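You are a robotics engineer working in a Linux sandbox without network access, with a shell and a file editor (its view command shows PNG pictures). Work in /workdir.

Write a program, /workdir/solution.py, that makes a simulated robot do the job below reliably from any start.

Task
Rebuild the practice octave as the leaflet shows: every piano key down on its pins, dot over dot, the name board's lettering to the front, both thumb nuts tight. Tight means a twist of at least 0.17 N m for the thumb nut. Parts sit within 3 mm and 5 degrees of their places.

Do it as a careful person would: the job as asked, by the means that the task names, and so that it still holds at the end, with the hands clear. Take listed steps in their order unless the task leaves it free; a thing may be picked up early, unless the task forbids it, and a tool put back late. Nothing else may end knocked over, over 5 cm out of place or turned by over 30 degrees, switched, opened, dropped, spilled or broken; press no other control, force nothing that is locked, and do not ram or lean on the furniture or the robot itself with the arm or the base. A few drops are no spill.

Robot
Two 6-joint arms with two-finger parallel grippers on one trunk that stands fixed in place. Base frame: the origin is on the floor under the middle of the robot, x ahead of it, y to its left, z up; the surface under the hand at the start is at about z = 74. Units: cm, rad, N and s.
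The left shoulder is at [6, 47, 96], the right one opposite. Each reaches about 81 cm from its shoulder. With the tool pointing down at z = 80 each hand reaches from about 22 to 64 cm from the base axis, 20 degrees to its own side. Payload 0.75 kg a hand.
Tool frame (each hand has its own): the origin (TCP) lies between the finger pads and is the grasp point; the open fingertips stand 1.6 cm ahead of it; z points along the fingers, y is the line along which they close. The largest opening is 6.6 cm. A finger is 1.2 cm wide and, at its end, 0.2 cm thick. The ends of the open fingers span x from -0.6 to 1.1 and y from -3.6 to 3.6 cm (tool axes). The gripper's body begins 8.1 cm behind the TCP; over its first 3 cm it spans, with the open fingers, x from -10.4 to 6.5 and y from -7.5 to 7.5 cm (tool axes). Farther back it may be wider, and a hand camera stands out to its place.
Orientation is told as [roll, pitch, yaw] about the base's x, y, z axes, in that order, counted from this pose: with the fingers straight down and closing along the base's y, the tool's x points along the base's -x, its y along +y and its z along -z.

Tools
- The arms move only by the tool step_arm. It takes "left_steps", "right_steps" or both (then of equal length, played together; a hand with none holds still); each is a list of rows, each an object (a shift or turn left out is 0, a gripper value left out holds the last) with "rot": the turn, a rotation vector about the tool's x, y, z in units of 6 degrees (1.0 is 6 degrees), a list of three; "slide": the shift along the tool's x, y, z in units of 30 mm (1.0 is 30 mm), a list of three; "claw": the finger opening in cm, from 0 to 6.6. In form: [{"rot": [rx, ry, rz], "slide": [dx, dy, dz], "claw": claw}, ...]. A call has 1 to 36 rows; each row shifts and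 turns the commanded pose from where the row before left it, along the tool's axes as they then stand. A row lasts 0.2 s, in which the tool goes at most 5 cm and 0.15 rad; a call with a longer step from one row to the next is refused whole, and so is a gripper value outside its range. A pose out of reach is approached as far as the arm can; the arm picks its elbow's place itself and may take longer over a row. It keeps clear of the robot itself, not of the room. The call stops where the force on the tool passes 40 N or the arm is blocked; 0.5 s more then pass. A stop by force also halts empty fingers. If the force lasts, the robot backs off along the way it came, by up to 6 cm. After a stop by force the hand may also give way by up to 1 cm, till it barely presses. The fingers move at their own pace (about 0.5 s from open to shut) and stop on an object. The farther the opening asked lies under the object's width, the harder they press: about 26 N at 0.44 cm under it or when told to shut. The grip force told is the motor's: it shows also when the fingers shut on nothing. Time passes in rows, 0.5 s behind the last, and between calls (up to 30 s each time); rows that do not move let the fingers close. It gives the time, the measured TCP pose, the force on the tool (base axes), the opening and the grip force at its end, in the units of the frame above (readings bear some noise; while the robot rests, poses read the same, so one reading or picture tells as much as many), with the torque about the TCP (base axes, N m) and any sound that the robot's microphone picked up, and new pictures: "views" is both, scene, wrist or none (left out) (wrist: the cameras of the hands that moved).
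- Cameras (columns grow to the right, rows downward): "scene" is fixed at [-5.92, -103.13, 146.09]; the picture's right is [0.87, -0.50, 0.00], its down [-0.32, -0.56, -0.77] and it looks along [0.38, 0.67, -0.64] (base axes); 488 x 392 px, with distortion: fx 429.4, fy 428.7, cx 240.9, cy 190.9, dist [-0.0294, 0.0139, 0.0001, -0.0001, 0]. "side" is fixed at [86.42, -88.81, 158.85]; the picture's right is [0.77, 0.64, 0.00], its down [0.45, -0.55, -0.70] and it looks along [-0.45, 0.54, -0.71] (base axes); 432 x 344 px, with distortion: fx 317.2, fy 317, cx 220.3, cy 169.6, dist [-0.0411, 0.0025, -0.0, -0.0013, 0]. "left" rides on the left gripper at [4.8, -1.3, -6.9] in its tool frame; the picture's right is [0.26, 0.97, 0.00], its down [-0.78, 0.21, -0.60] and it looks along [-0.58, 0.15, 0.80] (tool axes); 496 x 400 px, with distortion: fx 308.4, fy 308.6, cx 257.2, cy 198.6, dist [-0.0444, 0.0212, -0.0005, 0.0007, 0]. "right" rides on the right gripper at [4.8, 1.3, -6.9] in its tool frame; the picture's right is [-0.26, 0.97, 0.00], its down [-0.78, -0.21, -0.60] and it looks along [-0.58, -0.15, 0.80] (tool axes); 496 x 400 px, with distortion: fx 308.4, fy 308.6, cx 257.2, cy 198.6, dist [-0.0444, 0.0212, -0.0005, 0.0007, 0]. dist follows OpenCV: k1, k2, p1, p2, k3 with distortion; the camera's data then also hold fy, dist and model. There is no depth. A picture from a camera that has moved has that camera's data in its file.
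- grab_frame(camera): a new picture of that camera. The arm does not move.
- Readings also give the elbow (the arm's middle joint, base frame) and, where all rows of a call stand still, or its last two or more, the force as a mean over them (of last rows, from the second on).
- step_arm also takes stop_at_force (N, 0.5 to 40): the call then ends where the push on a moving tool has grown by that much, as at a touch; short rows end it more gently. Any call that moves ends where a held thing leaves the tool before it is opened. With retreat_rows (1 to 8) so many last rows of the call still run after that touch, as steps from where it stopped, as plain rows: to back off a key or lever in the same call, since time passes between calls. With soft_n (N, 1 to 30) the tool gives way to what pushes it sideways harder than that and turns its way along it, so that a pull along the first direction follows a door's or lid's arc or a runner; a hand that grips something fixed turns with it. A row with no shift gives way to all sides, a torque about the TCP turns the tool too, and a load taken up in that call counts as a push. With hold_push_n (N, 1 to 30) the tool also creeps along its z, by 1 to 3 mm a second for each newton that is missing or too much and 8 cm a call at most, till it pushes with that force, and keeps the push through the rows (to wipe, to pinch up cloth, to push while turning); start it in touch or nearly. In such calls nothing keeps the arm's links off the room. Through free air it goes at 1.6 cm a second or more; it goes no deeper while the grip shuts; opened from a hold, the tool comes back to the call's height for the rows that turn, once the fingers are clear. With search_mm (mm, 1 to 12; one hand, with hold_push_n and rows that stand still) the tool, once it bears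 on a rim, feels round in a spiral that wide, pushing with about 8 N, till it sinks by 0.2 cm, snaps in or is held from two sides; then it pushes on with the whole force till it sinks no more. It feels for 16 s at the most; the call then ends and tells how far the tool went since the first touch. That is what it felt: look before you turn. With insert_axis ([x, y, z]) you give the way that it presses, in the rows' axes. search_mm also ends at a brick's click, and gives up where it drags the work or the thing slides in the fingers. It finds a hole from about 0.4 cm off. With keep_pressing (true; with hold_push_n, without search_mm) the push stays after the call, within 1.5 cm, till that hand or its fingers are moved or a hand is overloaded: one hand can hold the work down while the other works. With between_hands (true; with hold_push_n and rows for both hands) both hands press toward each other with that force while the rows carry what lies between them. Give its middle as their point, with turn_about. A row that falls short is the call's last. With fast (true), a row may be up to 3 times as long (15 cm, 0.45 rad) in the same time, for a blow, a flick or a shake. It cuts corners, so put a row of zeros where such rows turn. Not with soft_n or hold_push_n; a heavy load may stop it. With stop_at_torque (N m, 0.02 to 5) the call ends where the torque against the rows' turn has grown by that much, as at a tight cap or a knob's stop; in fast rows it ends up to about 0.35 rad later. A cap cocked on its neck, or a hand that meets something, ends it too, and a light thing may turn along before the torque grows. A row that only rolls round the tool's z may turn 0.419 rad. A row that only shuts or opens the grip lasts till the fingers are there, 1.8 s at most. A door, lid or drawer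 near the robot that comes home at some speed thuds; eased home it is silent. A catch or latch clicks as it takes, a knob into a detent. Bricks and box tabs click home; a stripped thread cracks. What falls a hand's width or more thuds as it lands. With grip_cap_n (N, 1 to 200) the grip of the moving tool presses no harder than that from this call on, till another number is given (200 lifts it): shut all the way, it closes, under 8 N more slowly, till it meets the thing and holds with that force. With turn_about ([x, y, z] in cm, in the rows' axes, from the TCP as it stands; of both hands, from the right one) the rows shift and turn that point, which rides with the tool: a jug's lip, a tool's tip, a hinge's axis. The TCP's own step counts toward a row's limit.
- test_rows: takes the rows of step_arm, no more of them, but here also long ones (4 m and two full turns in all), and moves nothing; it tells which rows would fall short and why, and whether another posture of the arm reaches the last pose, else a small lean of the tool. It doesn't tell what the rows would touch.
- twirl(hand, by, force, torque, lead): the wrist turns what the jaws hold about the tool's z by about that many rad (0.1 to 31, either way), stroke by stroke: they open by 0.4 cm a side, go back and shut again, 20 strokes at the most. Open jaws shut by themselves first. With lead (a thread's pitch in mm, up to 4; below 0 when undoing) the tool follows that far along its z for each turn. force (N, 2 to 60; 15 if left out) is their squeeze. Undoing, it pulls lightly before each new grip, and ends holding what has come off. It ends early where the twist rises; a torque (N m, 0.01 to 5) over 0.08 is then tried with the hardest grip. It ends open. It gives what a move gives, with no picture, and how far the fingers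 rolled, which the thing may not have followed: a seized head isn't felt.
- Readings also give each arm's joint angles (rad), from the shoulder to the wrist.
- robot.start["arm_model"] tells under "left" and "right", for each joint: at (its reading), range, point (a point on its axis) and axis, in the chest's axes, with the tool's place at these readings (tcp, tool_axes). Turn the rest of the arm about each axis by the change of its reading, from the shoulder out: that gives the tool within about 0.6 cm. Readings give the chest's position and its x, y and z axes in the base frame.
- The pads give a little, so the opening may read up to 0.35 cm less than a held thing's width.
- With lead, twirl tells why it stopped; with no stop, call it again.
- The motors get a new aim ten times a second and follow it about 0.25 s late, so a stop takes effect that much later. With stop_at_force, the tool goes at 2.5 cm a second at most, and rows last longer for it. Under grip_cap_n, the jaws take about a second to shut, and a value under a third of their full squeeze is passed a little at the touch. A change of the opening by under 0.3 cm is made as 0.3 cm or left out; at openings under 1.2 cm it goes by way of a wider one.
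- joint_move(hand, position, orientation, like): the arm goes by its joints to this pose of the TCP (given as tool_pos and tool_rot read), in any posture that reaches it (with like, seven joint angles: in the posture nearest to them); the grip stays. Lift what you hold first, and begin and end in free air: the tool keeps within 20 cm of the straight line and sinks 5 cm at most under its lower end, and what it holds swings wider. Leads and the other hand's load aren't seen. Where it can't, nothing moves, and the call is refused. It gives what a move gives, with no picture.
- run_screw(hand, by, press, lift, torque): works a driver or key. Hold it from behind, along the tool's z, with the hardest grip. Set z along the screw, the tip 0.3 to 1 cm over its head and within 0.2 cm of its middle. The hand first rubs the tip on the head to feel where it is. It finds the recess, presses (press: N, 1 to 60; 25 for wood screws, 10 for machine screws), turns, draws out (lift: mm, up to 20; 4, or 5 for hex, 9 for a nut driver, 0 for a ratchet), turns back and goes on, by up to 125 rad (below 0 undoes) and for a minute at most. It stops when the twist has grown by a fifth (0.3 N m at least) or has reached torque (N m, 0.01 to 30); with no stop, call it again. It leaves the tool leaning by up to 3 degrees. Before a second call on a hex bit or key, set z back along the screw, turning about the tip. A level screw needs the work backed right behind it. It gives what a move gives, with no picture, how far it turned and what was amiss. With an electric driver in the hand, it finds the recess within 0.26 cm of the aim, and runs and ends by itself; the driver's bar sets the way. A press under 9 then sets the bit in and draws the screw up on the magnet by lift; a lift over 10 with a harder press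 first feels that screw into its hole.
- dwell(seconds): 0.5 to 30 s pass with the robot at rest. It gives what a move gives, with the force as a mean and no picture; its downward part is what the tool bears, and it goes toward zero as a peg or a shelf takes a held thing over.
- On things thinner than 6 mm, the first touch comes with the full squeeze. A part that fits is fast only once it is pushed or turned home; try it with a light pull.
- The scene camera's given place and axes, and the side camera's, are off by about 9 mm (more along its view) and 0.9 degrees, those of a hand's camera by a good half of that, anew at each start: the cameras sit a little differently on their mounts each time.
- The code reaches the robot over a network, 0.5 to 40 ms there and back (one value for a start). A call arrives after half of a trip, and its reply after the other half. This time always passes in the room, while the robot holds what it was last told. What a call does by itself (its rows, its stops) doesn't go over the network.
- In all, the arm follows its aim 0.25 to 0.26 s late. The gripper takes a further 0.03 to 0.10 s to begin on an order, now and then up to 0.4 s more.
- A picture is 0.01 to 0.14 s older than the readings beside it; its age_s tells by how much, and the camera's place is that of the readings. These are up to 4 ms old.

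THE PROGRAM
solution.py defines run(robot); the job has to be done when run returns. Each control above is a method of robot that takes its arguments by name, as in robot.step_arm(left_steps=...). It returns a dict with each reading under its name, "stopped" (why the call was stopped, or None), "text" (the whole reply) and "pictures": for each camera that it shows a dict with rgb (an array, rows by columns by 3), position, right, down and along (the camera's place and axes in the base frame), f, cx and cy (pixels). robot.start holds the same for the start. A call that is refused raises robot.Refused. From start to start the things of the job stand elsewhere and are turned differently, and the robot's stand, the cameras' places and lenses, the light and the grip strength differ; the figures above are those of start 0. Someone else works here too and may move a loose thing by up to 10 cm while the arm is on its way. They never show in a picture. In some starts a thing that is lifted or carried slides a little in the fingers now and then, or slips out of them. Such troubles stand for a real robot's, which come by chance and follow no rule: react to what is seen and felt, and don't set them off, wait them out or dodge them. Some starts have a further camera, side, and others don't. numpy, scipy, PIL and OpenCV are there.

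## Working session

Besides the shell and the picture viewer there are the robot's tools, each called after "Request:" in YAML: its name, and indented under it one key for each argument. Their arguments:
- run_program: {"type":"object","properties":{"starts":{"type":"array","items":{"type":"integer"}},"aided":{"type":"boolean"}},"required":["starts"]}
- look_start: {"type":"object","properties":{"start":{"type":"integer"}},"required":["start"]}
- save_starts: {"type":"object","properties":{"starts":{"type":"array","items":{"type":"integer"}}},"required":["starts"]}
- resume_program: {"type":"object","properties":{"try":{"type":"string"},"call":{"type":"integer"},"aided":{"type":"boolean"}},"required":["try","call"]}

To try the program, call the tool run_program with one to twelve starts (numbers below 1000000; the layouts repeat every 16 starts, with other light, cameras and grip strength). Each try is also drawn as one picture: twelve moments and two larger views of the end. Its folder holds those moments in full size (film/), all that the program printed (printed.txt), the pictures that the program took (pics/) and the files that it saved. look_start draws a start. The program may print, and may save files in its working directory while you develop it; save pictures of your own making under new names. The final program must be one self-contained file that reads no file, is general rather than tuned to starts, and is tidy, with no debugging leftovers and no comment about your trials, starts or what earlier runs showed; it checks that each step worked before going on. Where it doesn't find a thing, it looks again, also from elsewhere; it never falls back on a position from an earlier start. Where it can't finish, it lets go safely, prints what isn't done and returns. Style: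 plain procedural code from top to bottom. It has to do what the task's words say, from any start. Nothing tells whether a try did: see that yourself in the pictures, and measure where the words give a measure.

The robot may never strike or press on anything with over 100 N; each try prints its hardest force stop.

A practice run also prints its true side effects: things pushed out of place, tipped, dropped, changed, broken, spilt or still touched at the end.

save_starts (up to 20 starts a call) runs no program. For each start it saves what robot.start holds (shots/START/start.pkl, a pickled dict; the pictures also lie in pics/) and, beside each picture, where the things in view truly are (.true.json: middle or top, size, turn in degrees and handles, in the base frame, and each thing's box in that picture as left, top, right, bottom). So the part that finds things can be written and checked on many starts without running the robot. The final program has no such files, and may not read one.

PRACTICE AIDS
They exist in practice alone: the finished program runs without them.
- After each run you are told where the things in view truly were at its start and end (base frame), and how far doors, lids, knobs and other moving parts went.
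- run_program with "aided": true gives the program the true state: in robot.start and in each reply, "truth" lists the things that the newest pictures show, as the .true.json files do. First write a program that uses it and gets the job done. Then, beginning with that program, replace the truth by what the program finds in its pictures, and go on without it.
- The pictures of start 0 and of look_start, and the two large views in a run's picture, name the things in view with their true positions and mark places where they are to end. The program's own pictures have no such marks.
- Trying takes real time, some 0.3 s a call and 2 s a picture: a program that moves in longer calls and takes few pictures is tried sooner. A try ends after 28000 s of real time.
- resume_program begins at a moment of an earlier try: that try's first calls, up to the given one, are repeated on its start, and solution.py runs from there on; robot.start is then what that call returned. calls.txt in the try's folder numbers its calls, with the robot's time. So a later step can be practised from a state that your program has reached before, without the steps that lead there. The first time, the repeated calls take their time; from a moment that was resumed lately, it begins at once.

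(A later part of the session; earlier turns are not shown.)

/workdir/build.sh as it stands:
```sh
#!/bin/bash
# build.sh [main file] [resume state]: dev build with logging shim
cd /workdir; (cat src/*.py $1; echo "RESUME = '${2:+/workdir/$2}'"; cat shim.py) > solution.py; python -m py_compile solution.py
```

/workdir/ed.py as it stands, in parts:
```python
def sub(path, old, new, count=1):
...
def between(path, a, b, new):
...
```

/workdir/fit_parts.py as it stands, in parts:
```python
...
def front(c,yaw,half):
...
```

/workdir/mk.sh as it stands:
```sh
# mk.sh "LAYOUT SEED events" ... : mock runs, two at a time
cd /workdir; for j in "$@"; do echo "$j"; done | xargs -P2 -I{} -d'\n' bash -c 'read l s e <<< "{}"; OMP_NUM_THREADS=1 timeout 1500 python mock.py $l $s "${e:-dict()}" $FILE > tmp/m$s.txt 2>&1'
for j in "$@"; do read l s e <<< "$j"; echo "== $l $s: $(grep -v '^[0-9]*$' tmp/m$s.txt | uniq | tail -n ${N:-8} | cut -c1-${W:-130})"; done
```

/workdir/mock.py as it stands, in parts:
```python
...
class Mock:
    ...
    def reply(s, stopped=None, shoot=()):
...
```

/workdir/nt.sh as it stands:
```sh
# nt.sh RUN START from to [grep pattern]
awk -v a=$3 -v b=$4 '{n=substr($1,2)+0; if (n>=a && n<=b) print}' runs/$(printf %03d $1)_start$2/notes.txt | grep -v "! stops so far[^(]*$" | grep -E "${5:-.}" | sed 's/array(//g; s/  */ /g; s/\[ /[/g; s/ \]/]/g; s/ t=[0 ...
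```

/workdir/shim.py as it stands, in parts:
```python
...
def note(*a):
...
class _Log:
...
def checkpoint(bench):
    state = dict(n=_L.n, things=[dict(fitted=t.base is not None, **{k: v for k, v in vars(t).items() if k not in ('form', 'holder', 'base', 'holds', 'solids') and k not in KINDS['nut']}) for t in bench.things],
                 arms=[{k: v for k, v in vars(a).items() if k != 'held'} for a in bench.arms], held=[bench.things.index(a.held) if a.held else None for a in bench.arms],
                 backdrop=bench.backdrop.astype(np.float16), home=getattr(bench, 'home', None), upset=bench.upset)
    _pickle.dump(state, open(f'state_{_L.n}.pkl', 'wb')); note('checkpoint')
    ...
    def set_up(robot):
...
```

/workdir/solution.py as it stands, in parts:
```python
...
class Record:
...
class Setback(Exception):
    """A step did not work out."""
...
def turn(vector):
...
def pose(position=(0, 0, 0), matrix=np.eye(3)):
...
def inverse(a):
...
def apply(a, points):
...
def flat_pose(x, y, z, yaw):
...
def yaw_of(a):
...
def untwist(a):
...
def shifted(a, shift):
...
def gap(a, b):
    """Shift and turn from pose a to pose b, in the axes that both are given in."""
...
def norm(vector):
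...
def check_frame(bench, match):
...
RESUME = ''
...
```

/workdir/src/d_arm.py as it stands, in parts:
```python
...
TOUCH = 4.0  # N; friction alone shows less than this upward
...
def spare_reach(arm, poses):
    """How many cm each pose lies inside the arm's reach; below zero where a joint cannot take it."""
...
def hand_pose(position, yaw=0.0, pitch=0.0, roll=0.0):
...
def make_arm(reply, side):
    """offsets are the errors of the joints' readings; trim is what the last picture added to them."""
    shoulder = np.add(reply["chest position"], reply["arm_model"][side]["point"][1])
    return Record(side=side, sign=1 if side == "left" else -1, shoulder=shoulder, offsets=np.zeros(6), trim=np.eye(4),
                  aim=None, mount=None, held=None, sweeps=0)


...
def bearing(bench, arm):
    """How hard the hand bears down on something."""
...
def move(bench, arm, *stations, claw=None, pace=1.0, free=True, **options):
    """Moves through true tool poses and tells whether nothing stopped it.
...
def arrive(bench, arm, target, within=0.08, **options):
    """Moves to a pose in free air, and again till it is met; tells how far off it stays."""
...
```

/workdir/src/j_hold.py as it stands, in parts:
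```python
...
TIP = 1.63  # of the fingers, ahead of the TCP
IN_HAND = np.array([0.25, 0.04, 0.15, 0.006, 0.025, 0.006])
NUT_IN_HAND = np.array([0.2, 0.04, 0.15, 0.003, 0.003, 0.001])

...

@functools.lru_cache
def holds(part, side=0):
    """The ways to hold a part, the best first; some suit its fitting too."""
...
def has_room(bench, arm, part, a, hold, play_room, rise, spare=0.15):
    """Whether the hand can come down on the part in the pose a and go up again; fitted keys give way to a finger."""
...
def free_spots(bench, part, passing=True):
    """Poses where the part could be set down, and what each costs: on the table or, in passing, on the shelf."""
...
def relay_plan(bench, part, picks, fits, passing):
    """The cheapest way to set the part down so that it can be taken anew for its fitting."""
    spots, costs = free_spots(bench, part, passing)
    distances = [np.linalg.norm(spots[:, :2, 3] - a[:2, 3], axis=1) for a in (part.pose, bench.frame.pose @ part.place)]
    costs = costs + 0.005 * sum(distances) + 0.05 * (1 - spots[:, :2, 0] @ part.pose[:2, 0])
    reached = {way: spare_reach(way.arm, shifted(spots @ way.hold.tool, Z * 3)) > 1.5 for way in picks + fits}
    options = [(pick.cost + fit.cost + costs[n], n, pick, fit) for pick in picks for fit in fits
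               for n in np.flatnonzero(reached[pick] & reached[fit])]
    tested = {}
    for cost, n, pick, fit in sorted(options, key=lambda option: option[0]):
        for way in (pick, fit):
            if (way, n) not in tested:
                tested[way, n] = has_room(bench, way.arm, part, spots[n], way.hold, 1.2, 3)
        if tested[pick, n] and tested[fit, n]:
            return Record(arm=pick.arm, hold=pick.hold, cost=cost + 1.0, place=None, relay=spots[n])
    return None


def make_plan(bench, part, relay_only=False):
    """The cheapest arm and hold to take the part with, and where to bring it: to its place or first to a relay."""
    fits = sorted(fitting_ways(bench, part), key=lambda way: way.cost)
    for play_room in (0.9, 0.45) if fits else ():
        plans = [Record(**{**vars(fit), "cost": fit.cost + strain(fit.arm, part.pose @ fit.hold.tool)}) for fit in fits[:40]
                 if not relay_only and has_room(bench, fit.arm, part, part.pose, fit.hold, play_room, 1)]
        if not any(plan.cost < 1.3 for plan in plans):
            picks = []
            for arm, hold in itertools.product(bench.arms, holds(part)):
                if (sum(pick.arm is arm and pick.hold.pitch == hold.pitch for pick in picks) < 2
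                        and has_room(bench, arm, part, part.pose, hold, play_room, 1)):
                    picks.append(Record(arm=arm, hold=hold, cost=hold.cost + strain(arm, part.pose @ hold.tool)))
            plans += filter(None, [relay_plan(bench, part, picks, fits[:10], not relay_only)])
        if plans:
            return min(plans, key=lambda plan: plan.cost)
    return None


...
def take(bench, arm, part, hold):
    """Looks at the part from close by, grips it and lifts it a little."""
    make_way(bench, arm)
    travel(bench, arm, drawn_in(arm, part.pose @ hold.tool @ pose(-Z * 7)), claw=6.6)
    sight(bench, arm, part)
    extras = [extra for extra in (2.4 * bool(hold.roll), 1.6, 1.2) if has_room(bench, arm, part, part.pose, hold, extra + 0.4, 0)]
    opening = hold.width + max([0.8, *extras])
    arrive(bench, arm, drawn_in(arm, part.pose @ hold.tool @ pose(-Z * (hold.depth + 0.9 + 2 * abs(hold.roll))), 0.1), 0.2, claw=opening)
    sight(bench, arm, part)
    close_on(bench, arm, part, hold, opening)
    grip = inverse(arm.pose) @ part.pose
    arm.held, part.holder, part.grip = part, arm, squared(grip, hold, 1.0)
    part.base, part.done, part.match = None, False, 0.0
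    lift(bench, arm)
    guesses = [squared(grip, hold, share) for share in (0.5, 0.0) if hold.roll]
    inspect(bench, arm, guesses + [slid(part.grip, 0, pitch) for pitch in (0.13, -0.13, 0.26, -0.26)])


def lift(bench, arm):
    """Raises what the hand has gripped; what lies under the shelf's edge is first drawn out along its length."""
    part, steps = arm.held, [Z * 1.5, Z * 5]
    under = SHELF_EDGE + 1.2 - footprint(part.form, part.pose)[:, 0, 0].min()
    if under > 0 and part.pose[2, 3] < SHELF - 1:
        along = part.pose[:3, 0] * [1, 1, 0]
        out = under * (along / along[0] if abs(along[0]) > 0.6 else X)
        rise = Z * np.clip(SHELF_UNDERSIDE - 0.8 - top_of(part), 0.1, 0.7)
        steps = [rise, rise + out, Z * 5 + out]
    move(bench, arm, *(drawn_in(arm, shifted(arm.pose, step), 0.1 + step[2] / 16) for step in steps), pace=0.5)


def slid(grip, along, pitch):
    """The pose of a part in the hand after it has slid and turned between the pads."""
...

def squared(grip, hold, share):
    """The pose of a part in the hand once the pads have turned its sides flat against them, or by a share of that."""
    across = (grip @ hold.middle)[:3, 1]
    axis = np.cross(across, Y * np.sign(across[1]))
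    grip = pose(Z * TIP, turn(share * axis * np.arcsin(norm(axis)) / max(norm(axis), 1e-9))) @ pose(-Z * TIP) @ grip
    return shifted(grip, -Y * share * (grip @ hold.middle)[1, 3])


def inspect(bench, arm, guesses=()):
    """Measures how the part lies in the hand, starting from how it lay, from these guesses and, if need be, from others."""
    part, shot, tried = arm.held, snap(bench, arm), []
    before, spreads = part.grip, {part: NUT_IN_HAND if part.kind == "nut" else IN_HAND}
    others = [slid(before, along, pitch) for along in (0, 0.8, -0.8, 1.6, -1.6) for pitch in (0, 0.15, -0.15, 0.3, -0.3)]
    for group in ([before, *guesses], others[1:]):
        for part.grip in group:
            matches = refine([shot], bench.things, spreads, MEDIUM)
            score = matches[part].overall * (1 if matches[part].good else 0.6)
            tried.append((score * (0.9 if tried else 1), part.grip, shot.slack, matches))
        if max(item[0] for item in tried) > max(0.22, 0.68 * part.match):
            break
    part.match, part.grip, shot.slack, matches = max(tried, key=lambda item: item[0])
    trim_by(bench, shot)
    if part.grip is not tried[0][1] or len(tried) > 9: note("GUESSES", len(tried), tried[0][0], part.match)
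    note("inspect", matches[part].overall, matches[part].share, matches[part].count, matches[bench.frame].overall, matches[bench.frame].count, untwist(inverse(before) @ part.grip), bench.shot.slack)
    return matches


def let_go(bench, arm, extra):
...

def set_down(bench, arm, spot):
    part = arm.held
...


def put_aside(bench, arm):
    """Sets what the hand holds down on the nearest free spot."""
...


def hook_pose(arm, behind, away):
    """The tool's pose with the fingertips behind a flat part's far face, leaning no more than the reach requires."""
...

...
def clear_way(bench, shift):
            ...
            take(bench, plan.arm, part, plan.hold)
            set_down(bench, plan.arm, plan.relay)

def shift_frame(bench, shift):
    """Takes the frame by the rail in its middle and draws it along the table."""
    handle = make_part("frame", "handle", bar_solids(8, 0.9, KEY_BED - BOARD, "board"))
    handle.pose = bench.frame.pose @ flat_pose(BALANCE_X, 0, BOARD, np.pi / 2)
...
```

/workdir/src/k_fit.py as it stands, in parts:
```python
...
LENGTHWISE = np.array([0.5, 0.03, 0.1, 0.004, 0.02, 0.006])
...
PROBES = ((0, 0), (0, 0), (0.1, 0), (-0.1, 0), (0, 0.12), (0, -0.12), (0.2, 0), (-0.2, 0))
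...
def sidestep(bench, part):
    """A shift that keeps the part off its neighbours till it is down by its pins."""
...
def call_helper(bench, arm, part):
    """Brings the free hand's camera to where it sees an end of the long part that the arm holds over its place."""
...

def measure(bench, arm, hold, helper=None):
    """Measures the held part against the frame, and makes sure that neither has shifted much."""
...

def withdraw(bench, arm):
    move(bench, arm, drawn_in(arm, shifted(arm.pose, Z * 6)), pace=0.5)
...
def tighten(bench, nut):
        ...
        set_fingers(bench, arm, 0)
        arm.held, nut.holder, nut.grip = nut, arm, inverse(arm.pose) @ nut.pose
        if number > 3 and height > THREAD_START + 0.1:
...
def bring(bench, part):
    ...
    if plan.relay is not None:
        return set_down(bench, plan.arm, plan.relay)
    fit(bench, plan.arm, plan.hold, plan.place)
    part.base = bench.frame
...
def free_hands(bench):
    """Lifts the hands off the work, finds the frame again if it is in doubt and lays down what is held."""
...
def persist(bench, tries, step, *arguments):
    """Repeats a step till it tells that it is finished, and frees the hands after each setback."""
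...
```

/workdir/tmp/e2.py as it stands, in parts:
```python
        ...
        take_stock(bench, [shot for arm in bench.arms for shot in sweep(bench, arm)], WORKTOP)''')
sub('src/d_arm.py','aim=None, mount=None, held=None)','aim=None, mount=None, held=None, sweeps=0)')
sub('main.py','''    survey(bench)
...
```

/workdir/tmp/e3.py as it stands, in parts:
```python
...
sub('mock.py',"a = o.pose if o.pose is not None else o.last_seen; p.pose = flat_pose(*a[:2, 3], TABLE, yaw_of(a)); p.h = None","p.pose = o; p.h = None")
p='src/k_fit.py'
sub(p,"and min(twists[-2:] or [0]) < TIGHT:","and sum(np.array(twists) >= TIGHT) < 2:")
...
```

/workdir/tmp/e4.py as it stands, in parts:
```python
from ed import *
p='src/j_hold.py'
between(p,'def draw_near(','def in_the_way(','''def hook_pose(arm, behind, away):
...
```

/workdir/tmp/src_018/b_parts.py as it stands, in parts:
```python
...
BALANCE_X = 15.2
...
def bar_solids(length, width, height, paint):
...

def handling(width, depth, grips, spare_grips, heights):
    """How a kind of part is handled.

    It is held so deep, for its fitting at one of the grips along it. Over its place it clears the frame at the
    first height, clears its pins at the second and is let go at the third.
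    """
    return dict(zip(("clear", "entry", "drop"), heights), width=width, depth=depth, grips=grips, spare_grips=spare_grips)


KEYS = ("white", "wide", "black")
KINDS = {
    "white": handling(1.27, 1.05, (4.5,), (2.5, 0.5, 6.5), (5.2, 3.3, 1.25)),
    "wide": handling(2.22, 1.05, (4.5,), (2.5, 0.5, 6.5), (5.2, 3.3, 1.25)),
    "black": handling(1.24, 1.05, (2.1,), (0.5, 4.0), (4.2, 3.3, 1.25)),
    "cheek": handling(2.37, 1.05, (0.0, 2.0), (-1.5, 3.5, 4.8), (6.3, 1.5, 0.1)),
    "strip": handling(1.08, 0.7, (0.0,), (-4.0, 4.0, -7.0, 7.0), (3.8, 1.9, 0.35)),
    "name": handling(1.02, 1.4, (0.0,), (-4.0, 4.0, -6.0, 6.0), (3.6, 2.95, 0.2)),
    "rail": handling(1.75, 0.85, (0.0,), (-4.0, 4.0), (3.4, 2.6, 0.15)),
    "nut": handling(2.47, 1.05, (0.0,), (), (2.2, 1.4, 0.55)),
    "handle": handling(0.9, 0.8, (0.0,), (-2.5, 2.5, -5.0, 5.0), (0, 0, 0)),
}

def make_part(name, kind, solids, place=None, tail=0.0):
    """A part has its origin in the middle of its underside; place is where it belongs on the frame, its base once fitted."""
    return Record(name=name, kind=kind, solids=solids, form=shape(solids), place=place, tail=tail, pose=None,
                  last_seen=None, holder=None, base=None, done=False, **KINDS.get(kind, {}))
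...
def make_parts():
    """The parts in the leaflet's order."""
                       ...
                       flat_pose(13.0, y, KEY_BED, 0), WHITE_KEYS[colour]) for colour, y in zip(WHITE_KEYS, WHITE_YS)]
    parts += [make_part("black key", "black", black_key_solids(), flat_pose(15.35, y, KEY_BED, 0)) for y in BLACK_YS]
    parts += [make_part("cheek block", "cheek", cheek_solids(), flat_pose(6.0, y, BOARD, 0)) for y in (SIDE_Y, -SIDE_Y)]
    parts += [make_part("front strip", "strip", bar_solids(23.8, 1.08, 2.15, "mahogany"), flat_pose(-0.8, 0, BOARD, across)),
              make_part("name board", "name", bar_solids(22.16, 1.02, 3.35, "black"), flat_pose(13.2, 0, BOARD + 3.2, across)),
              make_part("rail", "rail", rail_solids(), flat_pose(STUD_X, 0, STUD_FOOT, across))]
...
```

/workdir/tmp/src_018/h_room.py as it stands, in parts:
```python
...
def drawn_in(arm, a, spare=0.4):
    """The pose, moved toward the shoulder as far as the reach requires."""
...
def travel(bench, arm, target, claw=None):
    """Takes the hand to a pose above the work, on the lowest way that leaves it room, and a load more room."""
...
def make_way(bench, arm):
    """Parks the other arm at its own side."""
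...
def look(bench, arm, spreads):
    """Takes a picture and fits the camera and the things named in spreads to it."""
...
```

View /workdir/start0/pics/000_scene.png

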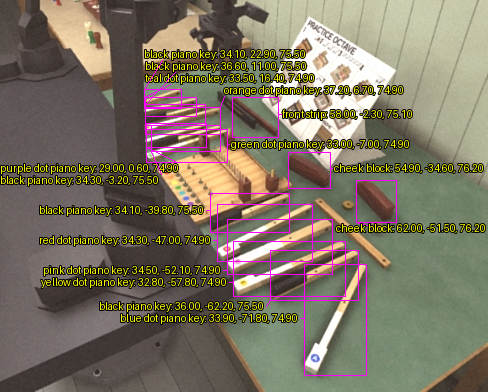

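```bash
cd /workdir && cp -r src tmp/src_019 && cat > tmp/e20.py <<'EOF'
from ed import *
P='src/b_parts.py'; H='src/j_hold.py'; F='src/k_fit.py'; R='src/h_room.py'
sub(P,'bar_solids(23.8, 1.08, 2.15, "mahogany")','bar_solids(23.85, 1.1, 2.2, "mahogany")')
sub(P,'bar_solids(22.16, 1.02, 3.35, "black")','bar_solids(22.25, 1.0, 3.4, "black")')
sub(P,'"strip": handling(1.08, 0.7,','"strip": handling(1.1, 0.75,')
sub(P,'"name": handling(1.02, 1.4,','"name": handling(1.0, 1.4,')
sub(P,'"white": handling(1.27, 1.05, (4.5,), (2.5, 0.5, 6.5),','"white": handling(1.27, 1.05, (4.5,), (2.5, 0.5, 6.5, -2.0, -5.0, 9.0, -10.0),')
sub(P,'"wide": handling(2.22, 1.05, (4.5,), (2.5, 0.5, 6.5),','"wide": handling(2.22, 1.05, (4.5,), (2.5, 0.5, 6.5, -2.0, -5.0, 9.0, -10.0),')
sub(P,'"black": handling(1.24, 1.05, (2.1,), (0.5, 4.0),','"black": handling(1.24, 1.05, (2.1,), (0.5, 4.0, -4.5, 7.0, -7.5),')
sub(P,'KEYS = ("white", "wide", "black")\n','KEYS, BARS = ("white", "wide", "black"), ("strip", "name", "rail")\n')

between(H,'NUT_IN_HAND =','@functools.lru_cache\ndef holds','''BAR_IN_HAND = np.array([0.02, 0.04, 0.15, 0.006, 0.006, 0.006])  # the hand's camera sees neither end
NUT_IN_HAND = np.array([0.2, 0.04, 0.15, 0.003, 0.003, 0.001])


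@functools.lru_cache
def section(part, along):
    """The middle, the width and the height of a part at a place along it."""
    corners = part.form.corners
    corners = corners[(corners[..., 0].min(1) < along) & (corners[..., 0].max(1) > along)]
    low, high = corners.min((0, 1)), corners.max((0, 1))
    return (along, (low[1] + high[1]) / 2, high[2] / 2), high[1] - low[1], high[2]


def make_hold(part, side, along, yaw, pitch, roll):
    """tool is the tool's pose in the part's frame; at yaw 0 the hand's camera is on the side of the part's front.

    The hand comes from the part's top, turned by so many quarters about its length as side tells.
    Once the part is lifted, the pads turn it square: laid is the hold after that.
    """
    centre, breadth, top = section(part, along)
    width, height = (top, breadth) if side % 2 else (breadth, top)
    lowest = 0.3 + (width / 2 + 0.45) * abs(np.sin(roll))
    level = max(height - part.depth - 1.5 * abs(roll), lowest) + 0.4 * abs(np.sin(pitch))
    middle = pose(centre, turn(X * side * np.pi / 2) @ turn(Z * yaw))
    tool, laid = (middle @ hand_pose((0, 0, level - height / 2), 0, pitch, angle) @ pose((-0.3 * (part.kind != "nut"), 0, -TIP))
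                  for angle in (roll, 0))
    suits = along in part.grips and not (side or roll or (part.kind in KEYS and yaw))
    suits = suits and abs(pitch) <= (0 if part.kind == "nut" else 0.45)
    return Record(tool=tool, middle=middle, width=width, depth=height - level, pitch=pitch, roll=roll, suits=suits,
                  laid=Record(tool=laid, width=width), cost=0.15 * abs(along - part.grips[0]) + 2 * abs(pitch) + 8 * abs(roll))


''')
sub(H,'spare_reach(way.arm, shifted(spots @ way.hold.tool, Z * 3))','spare_reach(way.arm, shifted(spots @ way.hold.laid.tool, Z * 3))')
sub(H,'has_room(bench, way.arm, part, spots[n], way.hold, 1.2, 3)','has_room(bench, way.arm, part, spots[n], way.hold.laid, 1.2, 3)')
sub(H,'''    for play_room in (0.9, 0.45) if fits else ():
''','''    if not fits:
        raise Setback(f"the hands cannot get at the place of the {part.name}")
    for play_room in (0.9, 0.45):
''')
between(H,'    grip = inverse(arm.pose) @ part.pose\n','def lift(','''    grip = inverse(arm.pose) @ part.pose
    arm.held, arm.hold, part.holder, part.grip = part, hold, arm, squared(grip, hold)
    part.base, part.done, part.match = None, False, 0.0
    lift(bench, arm)
    guesses = [squared(grip, hold, share) for share in (0.5, 0.0) if not flat_in_hand(arm)]
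    inspect(bench, arm, guesses + [slid(part.grip, 0, pitch) for pitch in (0.13, -0.13, 0.26, -0.26)])


def flat_in_hand(arm):
    """Whether the opening tells that the pads lie flat on the part."""
    return arm.opening < arm.hold.width + 0.05


''')
sub(H,'def squared(grip, hold, share):','def squared(grip, hold, share=1.0):')
sub(H,'''    before, spreads = part.grip, {part: NUT_IN_HAND if part.kind == "nut" else IN_HAND}
''','''    before = squared(part.grip, arm.hold, 0.5 * flat_in_hand(arm))
    spreads = {part: NUT_IN_HAND if part.kind == "nut" else BAR_IN_HAND if part.kind in BARS else IN_HAND}
''')
sub(H,'score * (0.9 if tried else 1)','score * (0.8 if tried else 1)')
between(H,'def set_down(','def hook_pose(','''def set_down(bench, arm, wished=()):
    """Sets what the hand holds down on one of the spots wished for, or else on the nearest that is free."""
    part, hold = arm.held, Record(tool=inverse(arm.held.grip), width=arm.opening)
    spots, costs = free_spots(bench, part)
    costs += 0.01 * np.linalg.norm(spots[:, :2, 3] - part.pose[:2, 3], axis=1) + 0.1 * (1 - spots[:, :2, 0] @ part.pose[:2, 0])
    spot = next((spot for spot in [*wished, *spots[np.argsort(costs)]] if has_room(bench, arm, part, spot, hold, 1.2, 3)), None)
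    if spot is None:
        raise Setback(f"there is no room for the {part.name}")
    make_way(bench, arm)
    travel(bench, arm, shifted(spot, Z * 3) @ inverse(part.grip))
    inspect(bench, arm)
    for height in (1.5, 0.7, 0.0):
        if bearing(bench, arm) < TOUCH:
            move(bench, arm, shifted(spot, Z * height) @ inverse(part.grip), pace=0.2, free=height > 0)
    note("set down", gap(spot, part.pose), bearing(bench, arm))
    let_go(bench, arm, 1.2)
    part.pose = flat_pose(*part.pose[:2, 3], spot[2, 3], yaw_of(part.pose))
    move(bench, arm, drawn_in(arm, arm.pose @ pose(-Z * 5)), pace=0.6)


''')
sub(H,'set_down(bench, plan.arm, plan.relay)','set_down(bench, plan.arm, [plan.relay])')

between(F,'def measure(','def withdraw(','''def measure(bench, arm, helper=None):
    """Measures the held part against the frame, and makes sure that neither has shifted much."""
    part, hold = arm.held, arm.hold
    check_frame(bench, inspect(bench, arm)[bench.frame])
    if helper:
        before = part.pose
        matches = look(bench, helper, {part: LENGTHWISE})
        note("helper", matches[part].overall, matches[part].share, matches[part].count, matches[bench.frame].overall, matches[bench.frame].count, untwist(inverse(before) @ part.pose), bench.shot.slack)
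    slip = untwist(part.grip @ hold.tool)
    if norm(slip[3:]) > 0.2 or norm(slip[:3]) > 2 or (hold.tool[2, 3] - inverse(part.grip)[2, 3]) < 0.3 - hold.depth:
        note("slip", slip)
        raise Setback(f"the {part.name} has slid in the hand")


def lower(bench, arm, seat):
    """Lowers the held part toward the pose seat while it bears on nothing; a key's head swings clear of its neighbour's."""
    part = arm.held
    pin = pose(apply(seat, (BALANCE_X - part.place[0, 3], part.tail, 0)))
    swung = pin @ flat_pose(0, 0, 0, part.swing) @ inverse(pin) @ seat
    for height in (*[part.entry - 1] * (part.entry - 1 > part.drop), part.drop, part.drop - 0.2):
        if bearing(bench, arm) < TOUCH and gap(seat, part.pose)[2] > part.drop + part.leeway / 2:
            move(bench, arm, shifted(swung, Z * height) @ inverse(part.grip), pace=0.12, free=False)
            note("down", gap(seat, part.pose), bench.reply[arm.side + "_contact_force"])
    if part.swing:
        move(bench, arm, shifted(seat, Z * gap(seat, part.pose)[2]) @ inverse(part.grip), free=False)
        note("swung", gap(seat, part.pose), bench.reply[arm.side + "_contact_force"])


def work_in(bench, arm, seat):
    """Lowers the name board on a zigzag: one end finds its slot while the other rests on its post, and then that one."""
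    part = arm.held
    for top, bottom, along in ((part.entry, 2.1, -0.4), (2.1, 0.9, 0.3), (0.9, 0.5, 0.3), (0.9, 0.5, -0.3)):
        if gap(seat, part.pose)[2] > 1.0:
            zigzag = [seat @ pose((along, 0.3 * (-1) ** n, height)) for n, height in enumerate(np.arange(top, bottom, -0.12))]
            stations = [a @ inverse(part.grip) for a in (*zigzag, seat @ pose((along / 2, 0, bottom)))]
            move(bench, arm, *stations, pace=0.05, free=False)
            note("zigzag", gap(seat, part.pose), bench.reply[arm.side + "_contact_force"])
    if gap(seat, part.pose)[2] < 1.1:
        move(bench, arm, seat @ inverse(part.grip), pace=0.1, free=False)


def fit(bench, arm, place):
    """Threads the part that the arm holds onto its pins or into its slots."""
    def over(height, aside=0):
        return shifted(bench.frame.pose @ place, Z * height + aside) @ inverse(part.grip)

    part = arm.held
    aside = sidestep(bench, part)
    travel(bench, arm, drawn_in(arm, over(part.clear + 0.4, aside)))
    helper = call_helper(bench, arm, part) if part.kind in BARS else None
    measure(bench, arm, helper)
    if part.clear > part.entry + 1:
        arrive(bench, arm, drawn_in(arm, over(part.clear, aside)), 0.25)
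        arrive(bench, arm, drawn_in(arm, over(part.entry + 0.1, aside), 0.1), 0.25, pace=0.5)
        measure(bench, arm)
    for probe in PROBES:
        aside = np.r_[probe, 0]
        arrive(bench, arm, over(part.entry, aside), 0.12, pace=0.5)
        measure(bench, arm, helper)
        if max(np.abs(gap(over(part.entry, aside) @ part.grip, part.pose)) * [1, 1, 0.4, 12, 12, 12]) > 0.1:
            arrive(bench, arm, over(part.entry, aside), 0.1)
        note("hover", gap(bench.frame.pose @ place, part.pose), bearing(bench, arm))
        (work_in if part.kind == "name" else lower)(bench, arm, over(0, aside) @ part.grip)
        measure(bench, arm, helper)
        error = gap(bench.frame.pose @ place, part.pose)
        note("threaded", error, bench.reply[arm.side + "_contact_force"])
        if error[2] < part.drop + part.leeway and norm(error[:2]) < 0.4 and norm(error[3:5]) < 0.04:
            return
        move(bench, arm, shifted(arm.pose, Z * (part.entry - error[2] + part.form.high[0] * norm(error[3:5]))), pace=0.3)
        measure(bench, arm, helper)
    raise Setback(f"the {part.name} does not go in")


''')
sub(F,'''        return set_down(bench, plan.arm, plan.relay)
    fit(bench, plan.arm, plan.hold, plan.place)''','''        return set_down(bench, plan.arm, [plan.relay])
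    fit(bench, plan.arm, plan.place)''')
sub(F,'put_aside(bench, arm)','set_down(bench, arm)')
sub(F,'arm.held, nut.holder, nut.grip = nut, arm, inverse(arm.pose) @ nut.pose','arm.held, arm.hold, nut.holder, nut.grip = nut, holds(nut)[0], arm, inverse(arm.pose) @ nut.pose')
between(P,'def handling(','KEYS, BARS','''def handling(width, depth, grips, spare_grips, heights):
    """How a kind of part is handled.

    It is held so deep, for its fitting at one of the grips along it. Over its place it clears the frame at the
    first height, clears its pins at the second and is let go at the third, or higher by no more than the fourth.
    """
    return dict(zip(("clear", "entry", "drop", "leeway"), heights), width=width, depth=depth, grips=grips, spare_grips=spare_grips)


''')
s=open(P).read()
for a,b in (('(5.2, 3.3, 1.25)','(5.2, 3.3, 1.25, 0.45)'),('(4.2, 3.3, 1.25)','(4.2, 3.3, 1.25, 0.45)'),('(6.3, 1.5, 0.1)','(6.3, 1.5, 0.1, 0.45)'),('(3.8, 1.9, 0.35)','(3.8, 1.9, 0.35, 0.6)'),('(3.6, 2.95, 0.2)','(3.6, 2.95, 0.2, 0.45)'),('(3.4, 2.6, 0.15)','(3.4, 2.6, 0.15, 0.45)'),('(2.2, 1.4, 0.55)','(2.2, 1.4, 0.55, 0.2)'),('(0, 0, 0)),\n}','(0, 0, 0, 0)),\n}')):
    assert a in s; s=s.replace(a,b)
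open(P,'w').write(s)
sub(P,'place=place, tail=tail, pose=None,','place=place, tail=tail, swing=0.0, pose=None,')
sub(P,'''    parts += [make_part("black key"''','''    for left, key in zip(parts, parts[1:]):
        key.swing = 0.01 * (left.tail - key.tail > -0.3)
    parts += [make_part("black key"''')
sub('src/d_arm.py','aim=None, mount=None, held=None,','aim=None, mount=None, held=None, hold=None,')
EOF
python - < tmp/e20.py && cat > main_name.py <<'EOF'


def run(robot):
    bench = set_up(robot)
    if not RESUME:
        if not persist(bench, 3, survey): return
        persist(bench, 2, complete_survey)
    persist(bench, 3, bring_frame_near)
    part = bench.parts[16]
    for k in range(4):
        ok = persist(bench, 4, advance, part)
        print(k, ok)
        if not ok: break
        if k < 3: part.base, part.done = None, False
    free_hands(bench)
    for a in bench.arms: make_way(bench, a)
EOF
./build.sh main_name.py && python chk.py solution.py | grep -v _L; python -c "
from dev import *
print([(p.name,p.swing) for p in make_parts()[:8]])"; sed -i "s/if k != 'held'} for a in bench.arms/if k not in ('held',)} for a in bench.arms/" shim.py; time bash mk.sh "8 1" "12 2"
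```

```text
unused ['_os', '_refine']
[('red key', 0.0), ('orange key', 0.01), ('yellow key', 0.01), ('green key', 0.0), ('teal key', 0.01), ('blue key', 0.01), ('purple key', 0.01), ('pink key', 0.0)]
== 8 1:                            ~~~~~~~^^^^^^^^^^^^^
  File "/workdir/solution.py", line 1388, in section
    low, high = corners.min((0, 1)), corners.max((0, 1))
                ~~~~~~~~~~~^^^^^^^^
    return umr_minimum(a, axis, None, out, keepdims, initial, where)
ValueError: zero-size array to reduction operation minimum which has no identity
mock: placed 0 nuts [None, None] calls 38 real 22
== 12 2:                            ~~~~~~~^^^^^^^^^^^^^
  File "/workdir/solution.py", line 1388, in section
    low, high = corners.min((0, 1)), corners.max((0, 1))
                ~~~~~~~~~~~^^^^^^^^
    return umr_minimum(a, axis, None, out, keepdims, initial, where)
ValueError: zero-size array to reduction operation minimum which has no identity
mock: placed 0 nuts [None, None] calls 64 real 27
real	0m27.452s
user	0m48.880s
sys	0m0.752s
```

```bash
cd /workdir && sed -i 's/bar_solids(8, 0.9, KEY_BED - BOARD/bar_solids(18.6, 0.9, KEY_BED - BOARD/' src/j_hold.py && ./build.sh main_name.py && time bash mk.sh "8 1" "12 2"; ./nt.sh 900 1 0 400 "zigzag|hover|threaded|==|SETB" | head -30
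```

```text
== 8 1:    <mock 143> hit frame 3.4 -0.23
   <mock 144> hit frame 2.44 -0.23
2 True
   <mock 168> hit frame 3.79 -0.24
   <mock 170> hit frame 3.39 -0.22
   <mock 171> hit frame 2.43 -0.22
3 True
mock: placed 1 nuts [None, None] calls 180 real 49
== 12 2:    <mock 153> hit frame 3.55 -0.23
   <mock 154> hit frame 2.56 -0.21
2 True
   <mock 178> hit frame 3.81 -0.22
   <mock 180> hit frame 3.53 -0.22
   <mock 181> hit frame 2.54 -0.21
3 True
mock: placed 1 nuts [None, None] calls 190 real 54
[54] == name board left 6.32 -0.45 0 True
[70] == name board right 0.0 0 0 False
[86] hover [0.03 -0.021 2.958 -0.001 0. 0.] 0.0
[88] zigzag [-0.042 -0.246 1.996 -0.002 0.003 -0.] [0. 0. 0.]
[90] zigzag [0.001 0.146 0.905 -0. -0. 0.] [0. 0. 0.]
[93] threaded [0.004 -0.001 0.008 -0. -0.001 -0.] [0. 0. 0.]
[98] == name board right 0.0 0 0 False
[113] hover [-0.006 0.022 2.955 -0.001 0.001 0.002] 0.0
[115] zigzag [-0.017 -0.273 1.993 -0.002 0.002 -0.001] [0. 0. 0.]
[117] zigzag [0.021 0.123 0.901 0.001 0. -0.001] [0. 0. 0.]
[120] threaded [-0.01 0.019 -0.009 0.001 0.002 -0.002] [0. 0. 0.]
[125] == name board right 0.0 0 0 False
[140] hover [0.02 0.008 2.958 -0. -0. 0.] 0.0
[142] zigzag [-0.015 -0.28 1.997 -0.003 0.003 -0.] [0. 0. 0.]
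[144] zigzag [0.037 0.105 0.895 0. -0.001 -0.001] [0. 0. 0.]
[147] threaded [0.001 0.006 -0.001 -0. 0.002 0.002] [0. 0. 0.]
[152] == name board right 0.0 0 0 False
[167] hover [0.005 0.017 2.964 -0.001 -0. 0.002] 0.0
[169] zigzag [0.003 -0.298 1.992 -0.003 0.001 -0.] [0. 0. 0.]
[171] zigzag [0.042 0.094 0.901 -0.001 -0.001 -0.001] [0. 0. 0.]
[174] threaded [0.014 -0.005 -0.015 0.001 0.001 -0.] [0. 0. 0.]
real	0m54.348s
user	1m41.604s
sys	0m1.011s
```

Request:
run_program:
  starts: [40,41,42,44,45,46]
  aided: true

```text
start 40: the program ran to its end; ended at 443 s after 201 calls; force stops 0; side effects: none; picture: runs/020_start40/film.png
truly, at the start (base frame, cm): red dot piano key middle [40.0, -36.8, 74.9], turned -91.0 degrees; orange dot piano key middle [39.3, 16.1, 74.9], turned -88.0 degrees; yellow dot piano key middle [39.1, -47.5, 74.9], turned -91.0 degrees; green dot piano key middle [34.9, 3.0, 74.9], turned -92.0 degrees; teal dot piano key middle [35.7, 27.3, 74.9], turned -89.0 degrees; blue dot piano key middle [34.7, -61.6, 74.9], turned -105.0 degrees; purple dot piano key middle [38.0, 11.8, 74.9], turned -90.0 degrees; pink dot piano key middle [42.2, -42.0, 74.9], turned -87.0 degrees; black piano key middle [36.9, 21.8, 75.5], turned -88.0 degrees; black piano key middle [38.9, 7.4, 75.5], turned -87.0 degrees; black piano key middle [37.2, -32.1, 75.5], turned -94.0 degrees; black piano key middle [36.1, -52.3, 75.5], turned -85.0 degrees; black piano key middle [41.0, 34.5, 75.5], turned -77.0 degrees; cheek block middle [63.1, -5.9, 76.2], turned -109.0 degrees; cheek block middle [63.6, -28.3, 76.2], turned 30.0 degrees; front strip middle [54.7, 15.3, 75.1], turned -91.0 degrees
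truly, at the end (base frame, cm): red dot piano key middle [40.0, -36.8, 74.9], turned -91.0 degrees; orange dot piano key middle [39.3, 16.1, 74.9], turned -88.0 degrees; yellow dot piano key middle [39.1, -47.5, 74.9], turned -91.0 degrees; green dot piano key middle [34.9, 3.0, 74.9], turned -92.0 degrees; teal dot piano key middle [35.7, 27.3, 74.9], turned -89.0 degrees; blue dot piano key middle [34.7, -61.6, 74.9], turned -105.0 degrees; purple dot piano key middle [38.0, 11.8, 74.9], turned -90.0 degrees; pink dot piano key middle [42.2, -42.0, 74.9], turned -87.0 degrees; black piano key middle [36.9, 21.8, 75.5], turned -88.0 degrees; black piano key middle [38.9, 7.4, 75.5], turned -87.0 degrees; black piano key middle [37.2, -32.1, 75.5], turned -94.0 degrees; black piano key middle [36.1, -52.3, 75.5], turned -85.0 degrees; black piano key middle [41.0, 34.5, 75.5], turned -77.0 degrees; cheek block middle [63.1, -5.9, 76.2], turned -109.0 degrees; cheek block middle [63.6, -28.3, 76.2], turned 30.0 degrees; front strip middle [54.7, 15.3, 75.1], turned -91.0 degrees
Setback: the name board is not where it was.
0 True
1 True
2 True
3 True

start 41: the program ran to its end; ended at 484 s after 221 calls; force stops 0; side effects: none; picture: runs/020_start41/film.png
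truly, at the start (base frame, cm): red dot piano key middle [34.1, -35.3, 74.9], turned -90.0 degrees; orange dot piano key middle [35.2, 16.5, 74.9], turned -90.0 degrees; yellow dot piano key middle [38.0, -47.0, 74.9], turned -90.0 degrees; green dot piano key middle [41.9, 0.2, 74.9], turned -88.0 degrees; teal dot piano key middle [39.5, 27.8, 74.9], turned -94.0 degrees; blue dot piano key middle [35.1, -56.1, 74.9], turned -88.0 degrees; purple dot piano key middle [36.2, 10.4, 74.9], turned -90.0 degrees; pink dot piano key middle [39.7, -42.4, 74.9], turned -89.0 degrees; black piano key middle [39.4, 21.9, 75.5], turned -82.0 degrees; black piano key middle [36.5, 6.5, 75.5], turned -91.0 degrees; black piano key middle [37.9, -31.2, 75.5], turned -86.0 degrees; black piano key middle [41.8, -51.8, 75.5], turned -91.0 degrees; black piano key middle [35.4, 32.7, 75.5], turned -86.0 degrees; cheek block middle [64.0, -4.7, 76.2], turned 157.0 degrees; cheek block middle [61.7, -25.0, 76.2], turned -66.0 degrees; front strip middle [56.5, 19.2, 75.1], turned -90.0 degrees
truly, at the end (base frame, cm): red dot piano key middle [34.1, -35.3, 74.9], turned -90.0 degrees; orange dot piano key middle [35.2, 16.5, 74.9], turned -90.0 degrees; yellow dot piano key middle [38.0, -47.0, 74.9], turned -90.0 degrees; green dot piano key middle [41.9, 0.2, 74.9], turned -88.0 degrees; teal dot piano key middle [39.5, 27.8, 74.9], turned -94.0 degrees; blue dot piano key middle [35.1, -56.1, 74.9], turned -88.0 degrees; purple dot piano key middle [36.2, 10.4, 74.9], turned -90.0 degrees; pink dot piano key middle [39.7, -42.4, 74.9], turned -89.0 degrees; black piano key middle [39.4, 21.9, 75.5], turned -82.0 degrees; black piano key middle [36.5, 6.5, 75.5], turned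 -91.0 degrees; black piano key middle [37.9, -31.2, 75.5], turned -86.0 degrees; black piano key middle [41.8, -51.8, 75.5], turned -91.0 degrees; black piano key middle [35.4, 32.7, 75.5], turned -86.0 degrees; cheek block middle [64.0, -4.7, 76.2], turned 157.0 degrees; cheek block middle [61.7, -25.0, 76.2], turned -66.0 degrees; front strip middle [56.5, 19.2, 75.1], turned -90.0 degrees
0 True
Setback: the name board is not where it was.
Setback: the name board is not where it was.
Setback: the name board is not in sight.
Setback: the name board is not in sight.
1 False

start 42: the program ran to its end; ended at 400 s after 183 calls; force stops 0; side effects: none; picture: runs/020_start42/film.png
truly, at the start (base frame, cm): red dot piano key middle [34.1, -35.5, 74.9], turned -92.0 degrees; orange dot piano key middle [38.3, 17.6, 74.9], turned -88.0 degrees; yellow dot piano key middle [36.5, -45.8, 74.9], turned -90.0 degrees; green dot piano key middle [35.8, 0.8, 74.9], turned -89.0 degrees; teal dot piano key middle [38.5, 27.3, 74.9], turned -91.0 degrees; blue dot piano key middle [34.2, -61.0, 74.9], turned -91.0 degrees; purple dot piano key middle [34.6, 12.1, 74.9], turned -89.0 degrees; pink dot piano key middle [36.1, -41.5, 74.9], turned -89.0 degrees; black piano key middle [41.0, 22.1, 75.5], turned -92.0 degrees; black piano key middle [34.9, 6.8, 75.5], turned -81.0 degrees; black piano key middle [31.8, -31.1, 75.5], turned -90.0 degrees; black piano key middle [32.8, -53.9, 75.5], turned -79.0 degrees; black piano key middle [47.2, 35.7, 75.5], turned -104.0 degrees; cheek block middle [69.1, 8.9, 76.2], turned 56.0 degrees; cheek block middle [60.5, -7.5, 76.2], turned 39.0 degrees; front strip middle [55.0, 17.5, 75.1], turned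 -95.0 degrees
truly, at the end (base frame, cm): red dot piano key middle [34.1, -35.5, 74.9], turned -92.0 degrees; orange dot piano key middle [38.3, 17.6, 74.9], turned -88.0 degrees; yellow dot piano key middle [36.5, -45.8, 74.9], turned -90.0 degrees; green dot piano key middle [35.8, 0.8, 74.9], turned -89.0 degrees; teal dot piano key middle [38.5, 27.3, 74.9], turned -91.0 degrees; blue dot piano key middle [34.2, -61.0, 74.9], turned -91.0 degrees; purple dot piano key middle [34.6, 12.1, 74.9], turned -89.0 degrees; pink dot piano key middle [36.1, -41.5, 74.9], turned -89.0 degrees; black piano key middle [41.0, 22.1, 75.5], turned -92.0 degrees; black piano key middle [34.9, 6.8, 75.5], turned -81.0 degrees; black piano key middle [31.8, -31.1, 75.5], turned -90.0 degrees; black piano key middle [32.8, -53.9, 75.5], turned -79.0 degrees; black piano key middle [47.2, 35.7, 75.5], turned -104.0 degrees; cheek block middle [69.1, 8.9, 76.2], turned 56.0 degrees; cheek block middle [60.5, -7.5, 76.2], turned 39.0 degrees; front strip middle [55.0, 17.5, 75.1], turned -95.0 degrees
0 True
1 True
2 True
3 True

start 44: the program ran to its end; ended at 565 s after 258 calls; force stops 0; side effects: none; picture: runs/020_start44/film.png
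truly, at the start (base frame, cm): red dot piano key middle [34.2, -26.9, 74.9], turned -90.0 degrees; orange dot piano key middle [31.0, 27.0, 74.9], turned -95.0 degrees; yellow dot piano key middle [32.6, -37.9, 74.9], turned -86.0 degrees; green dot piano key middle [33.9, 11.5, 74.9], turned -94.0 degrees; teal dot piano key middle [31.0, 38.5, 74.9], turned -87.0 degrees; blue dot piano key middle [32.8, -48.1, 74.9], turned -87.0 degrees; purple dot piano key middle [34.2, 22.0, 74.9], turned -90.0 degrees; pink dot piano key middle [34.3, -32.0, 74.9], turned -89.0 degrees; black piano key middle [38.1, 33.3, 75.5], turned -88.0 degrees; black piano key middle [33.6, 17.0, 75.5], turned -84.0 degrees; black piano key middle [42.9, -20.2, 75.5], turned -89.0 degrees; black piano key middle [34.4, -42.8, 75.5], turned -94.0 degrees; black piano key middle [39.0, 48.3, 75.5], turned 102.0 degrees; cheek block middle [55.3, -1.1, 76.2], turned 4.0 degrees; cheek block middle [73.5, -37.4, 76.2], turned 72.0 degrees; front strip middle [50.7, 13.6, 75.1], turned 91.0 degrees
truly, at the end (base frame, cm): red dot piano key middle [34.2, -26.9, 74.9], turned -90.0 degrees; orange dot piano key middle [31.0, 27.0, 74.9], turned -95.0 degrees; yellow dot piano key middle [32.6, -37.9, 74.9], turned -86.0 degrees; green dot piano key middle [33.9, 11.5, 74.9], turned -94.0 degrees; teal dot piano key middle [31.0, 38.5, 74.9], turned -87.0 degrees; blue dot piano key middle [32.8, -48.1, 74.9], turned -87.0 degrees; purple dot piano key middle [34.2, 22.0, 74.9], turned -90.0 degrees; pink dot piano key middle [34.3, -32.0, 74.9], turned -89.0 degrees; black piano key middle [38.1, 33.3, 75.5], turned -88.0 degrees; black piano key middle [33.6, 17.0, 75.5], turned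 -84.0 degrees; black piano key middle [42.9, -20.2, 75.5], turned -89.0 degrees; black piano key middle [34.4, -42.8, 75.5], turned -94.0 degrees; black piano key middle [39.0, 48.3, 75.5], turned 102.0 degrees; cheek block middle [55.3, -1.1, 76.2], turned 4.0 degrees; cheek block middle [73.5, -37.4, 76.2], turned 72.0 degrees; front strip middle [38.8, 26.7, 76.9], turned 180.0 degrees
Setback: the orange key is not in sight.
Setback: the orange key is not in sight.
0 True
1 True
2 True
3 True

start 45: the program ran to its end; ended at 482 s after 227 calls; force stops 0; side effects: none; picture: runs/020_start45/film.png
truly, at the start (base frame, cm): red dot piano key middle [39.8, -26.6, 74.9], turned -92.0 degrees; orange dot piano key middle [40.3, 27.4, 74.9], turned -89.0 degrees; yellow dot piano key middle [42.7, -37.4, 74.9], turned -89.0 degrees; green dot piano key middle [40.4, 11.3, 74.9], turned -89.0 degrees; teal dot piano key middle [39.8, 37.4, 74.9], turned -86.0 degrees; blue dot piano key middle [48.1, -50.0, 74.9], turned -92.0 degrees; purple dot piano key middle [43.8, 21.6, 74.9], turned -87.0 degrees; pink dot piano key middle [41.3, -32.1, 74.9], turned -95.0 degrees; black piano key middle [45.1, 31.6, 75.5], turned -91.0 degrees; black piano key middle [46.6, 16.9, 75.5], turned -90.0 degrees; black piano key middle [51.3, -20.7, 75.5], turned -94.0 degrees; black piano key middle [41.9, -43.4, 75.5], turned 82.0 degrees; black piano key middle [44.5, 44.1, 75.5], turned -103.0 degrees; cheek block middle [71.0, 15.1, 76.2], turned -166.0 degrees; cheek block middle [68.3, -6.9, 76.2], turned -65.0 degrees; front strip middle [60.7, 22.4, 75.1], turned -89.0 degrees
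truly, at the end (base frame, cm): red dot piano key middle [39.8, -26.6, 74.9], turned -92.0 degrees; orange dot piano key middle [40.3, 27.4, 74.9], turned -89.0 degrees; yellow dot piano key middle [42.7, -37.4, 74.9], turned -89.0 degrees; green dot piano key middle [43.6, -59.7, 74.9], turned 91.0 degrees; teal dot piano key middle [39.8, 37.4, 74.9], turned -86.0 degrees; blue dot piano key middle [48.1, -50.0, 74.9], turned -92.0 degrees; purple dot piano key middle [43.8, 21.6, 74.9], turned -87.0 degrees; pink dot piano key middle [41.3, -32.1, 74.9], turned -95.0 degrees; black piano key middle [45.1, 31.6, 75.5], turned -91.0 degrees; black piano key middle [46.6, 16.9, 75.5], turned -90.0 degrees; black piano key middle [51.3, -20.7, 75.5], turned -94.0 degrees; black piano key middle [41.9, -43.4, 75.5], turned 82.0 degrees; black piano key middle [44.5, 44.1, 75.5], turned -103.0 degrees; cheek block middle [71.0, 15.1, 76.2], turned -166.0 degrees; cheek block middle [68.3, -6.9, 76.2], turned -65.0 degrees; front strip middle [60.7, 22.4, 75.1], turned -89.0 degrees
0 True
1 True
2 True
3 True

start 46: the program ran to its end; ended at 710 s after 300 calls; force stops 0; side effects: none; picture: runs/020_start46/film.png
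truly, at the start (base frame, cm): red dot piano key middle [38.5, -35.9, 74.9], turned -91.0 degrees; orange dot piano key middle [42.2, 17.5, 74.9], turned -90.0 degrees; yellow dot piano key middle [39.1, -47.6, 74.9], turned -86.0 degrees; green dot piano key middle [34.3, 1.1, 74.9], turned -88.0 degrees; teal dot piano key middle [40.2, 27.3, 74.9], turned -97.0 degrees; blue dot piano key middle [39.7, -59.6, 74.9], turned -74.0 degrees; purple dot piano key middle [42.0, 12.0, 74.9], turned 91.0 degrees; pink dot piano key middle [39.9, -41.7, 74.9], turned -85.0 degrees; black piano key middle [39.8, 21.7, 75.5], turned -92.0 degrees; black piano key middle [38.3, 7.5, 75.5], turned -93.0 degrees; black piano key middle [34.3, -29.3, 75.5], turned -90.0 degrees; black piano key middle [38.7, -52.2, 75.5], turned -88.0 degrees; black piano key middle [46.1, 37.3, 75.5], turned 99.0 degrees; cheek block middle [62.4, -4.8, 76.2], turned 98.0 degrees; cheek block middle [78.6, -42.4, 76.2], turned 169.0 degrees; front strip middle [68.6, 12.4, 75.1], turned -89.0 degrees
truly, at the end (base frame, cm): red dot piano key middle [38.5, -35.9, 74.9], turned -91.0 degrees; orange dot piano key middle [42.2, 17.5, 74.9], turned -90.0 degrees; yellow dot piano key middle [39.1, -47.6, 74.9], turned -86.0 degrees; green dot piano key middle [34.3, 1.1, 74.9], turned -88.0 degrees; teal dot piano key middle [40.2, 27.3, 74.9], turned -97.0 degrees; blue dot piano key middle [39.7, -59.6, 74.9], turned -74.0 degrees; purple dot piano key middle [42.0, 12.0, 74.9], turned 91.0 degrees; pink dot piano key middle [39.9, -41.7, 74.9], turned -85.0 degrees; black piano key middle [39.8, 21.7, 75.5], turned -92.0 degrees; black piano key middle [38.3, 7.5, 75.5], turned -93.0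 degrees; black piano key middle [34.3, -29.3, 75.5], turned -90.0 degrees; black piano key middle [38.7, -52.2, 75.5], turned -88.0 degrees; black piano key middle [46.1, 37.3, 75.5], turned 99.0 degrees; cheek block middle [62.4, -4.8, 76.2], turned 98.0 degrees; cheek block middle [78.6, -42.4, 76.2], turned 169.0 degrees; front strip middle [68.6, 12.4, 75.1], turned -89.0 degrees
Setback: the name board has slid in the hand.
0 True
1 True
2 True
Setback: the name board slipped out of the hand.
Setback: the name board is not in sight.
Setback: the name board is not in sight.
Setback: the hands cannot get at the name board.
3 False
```

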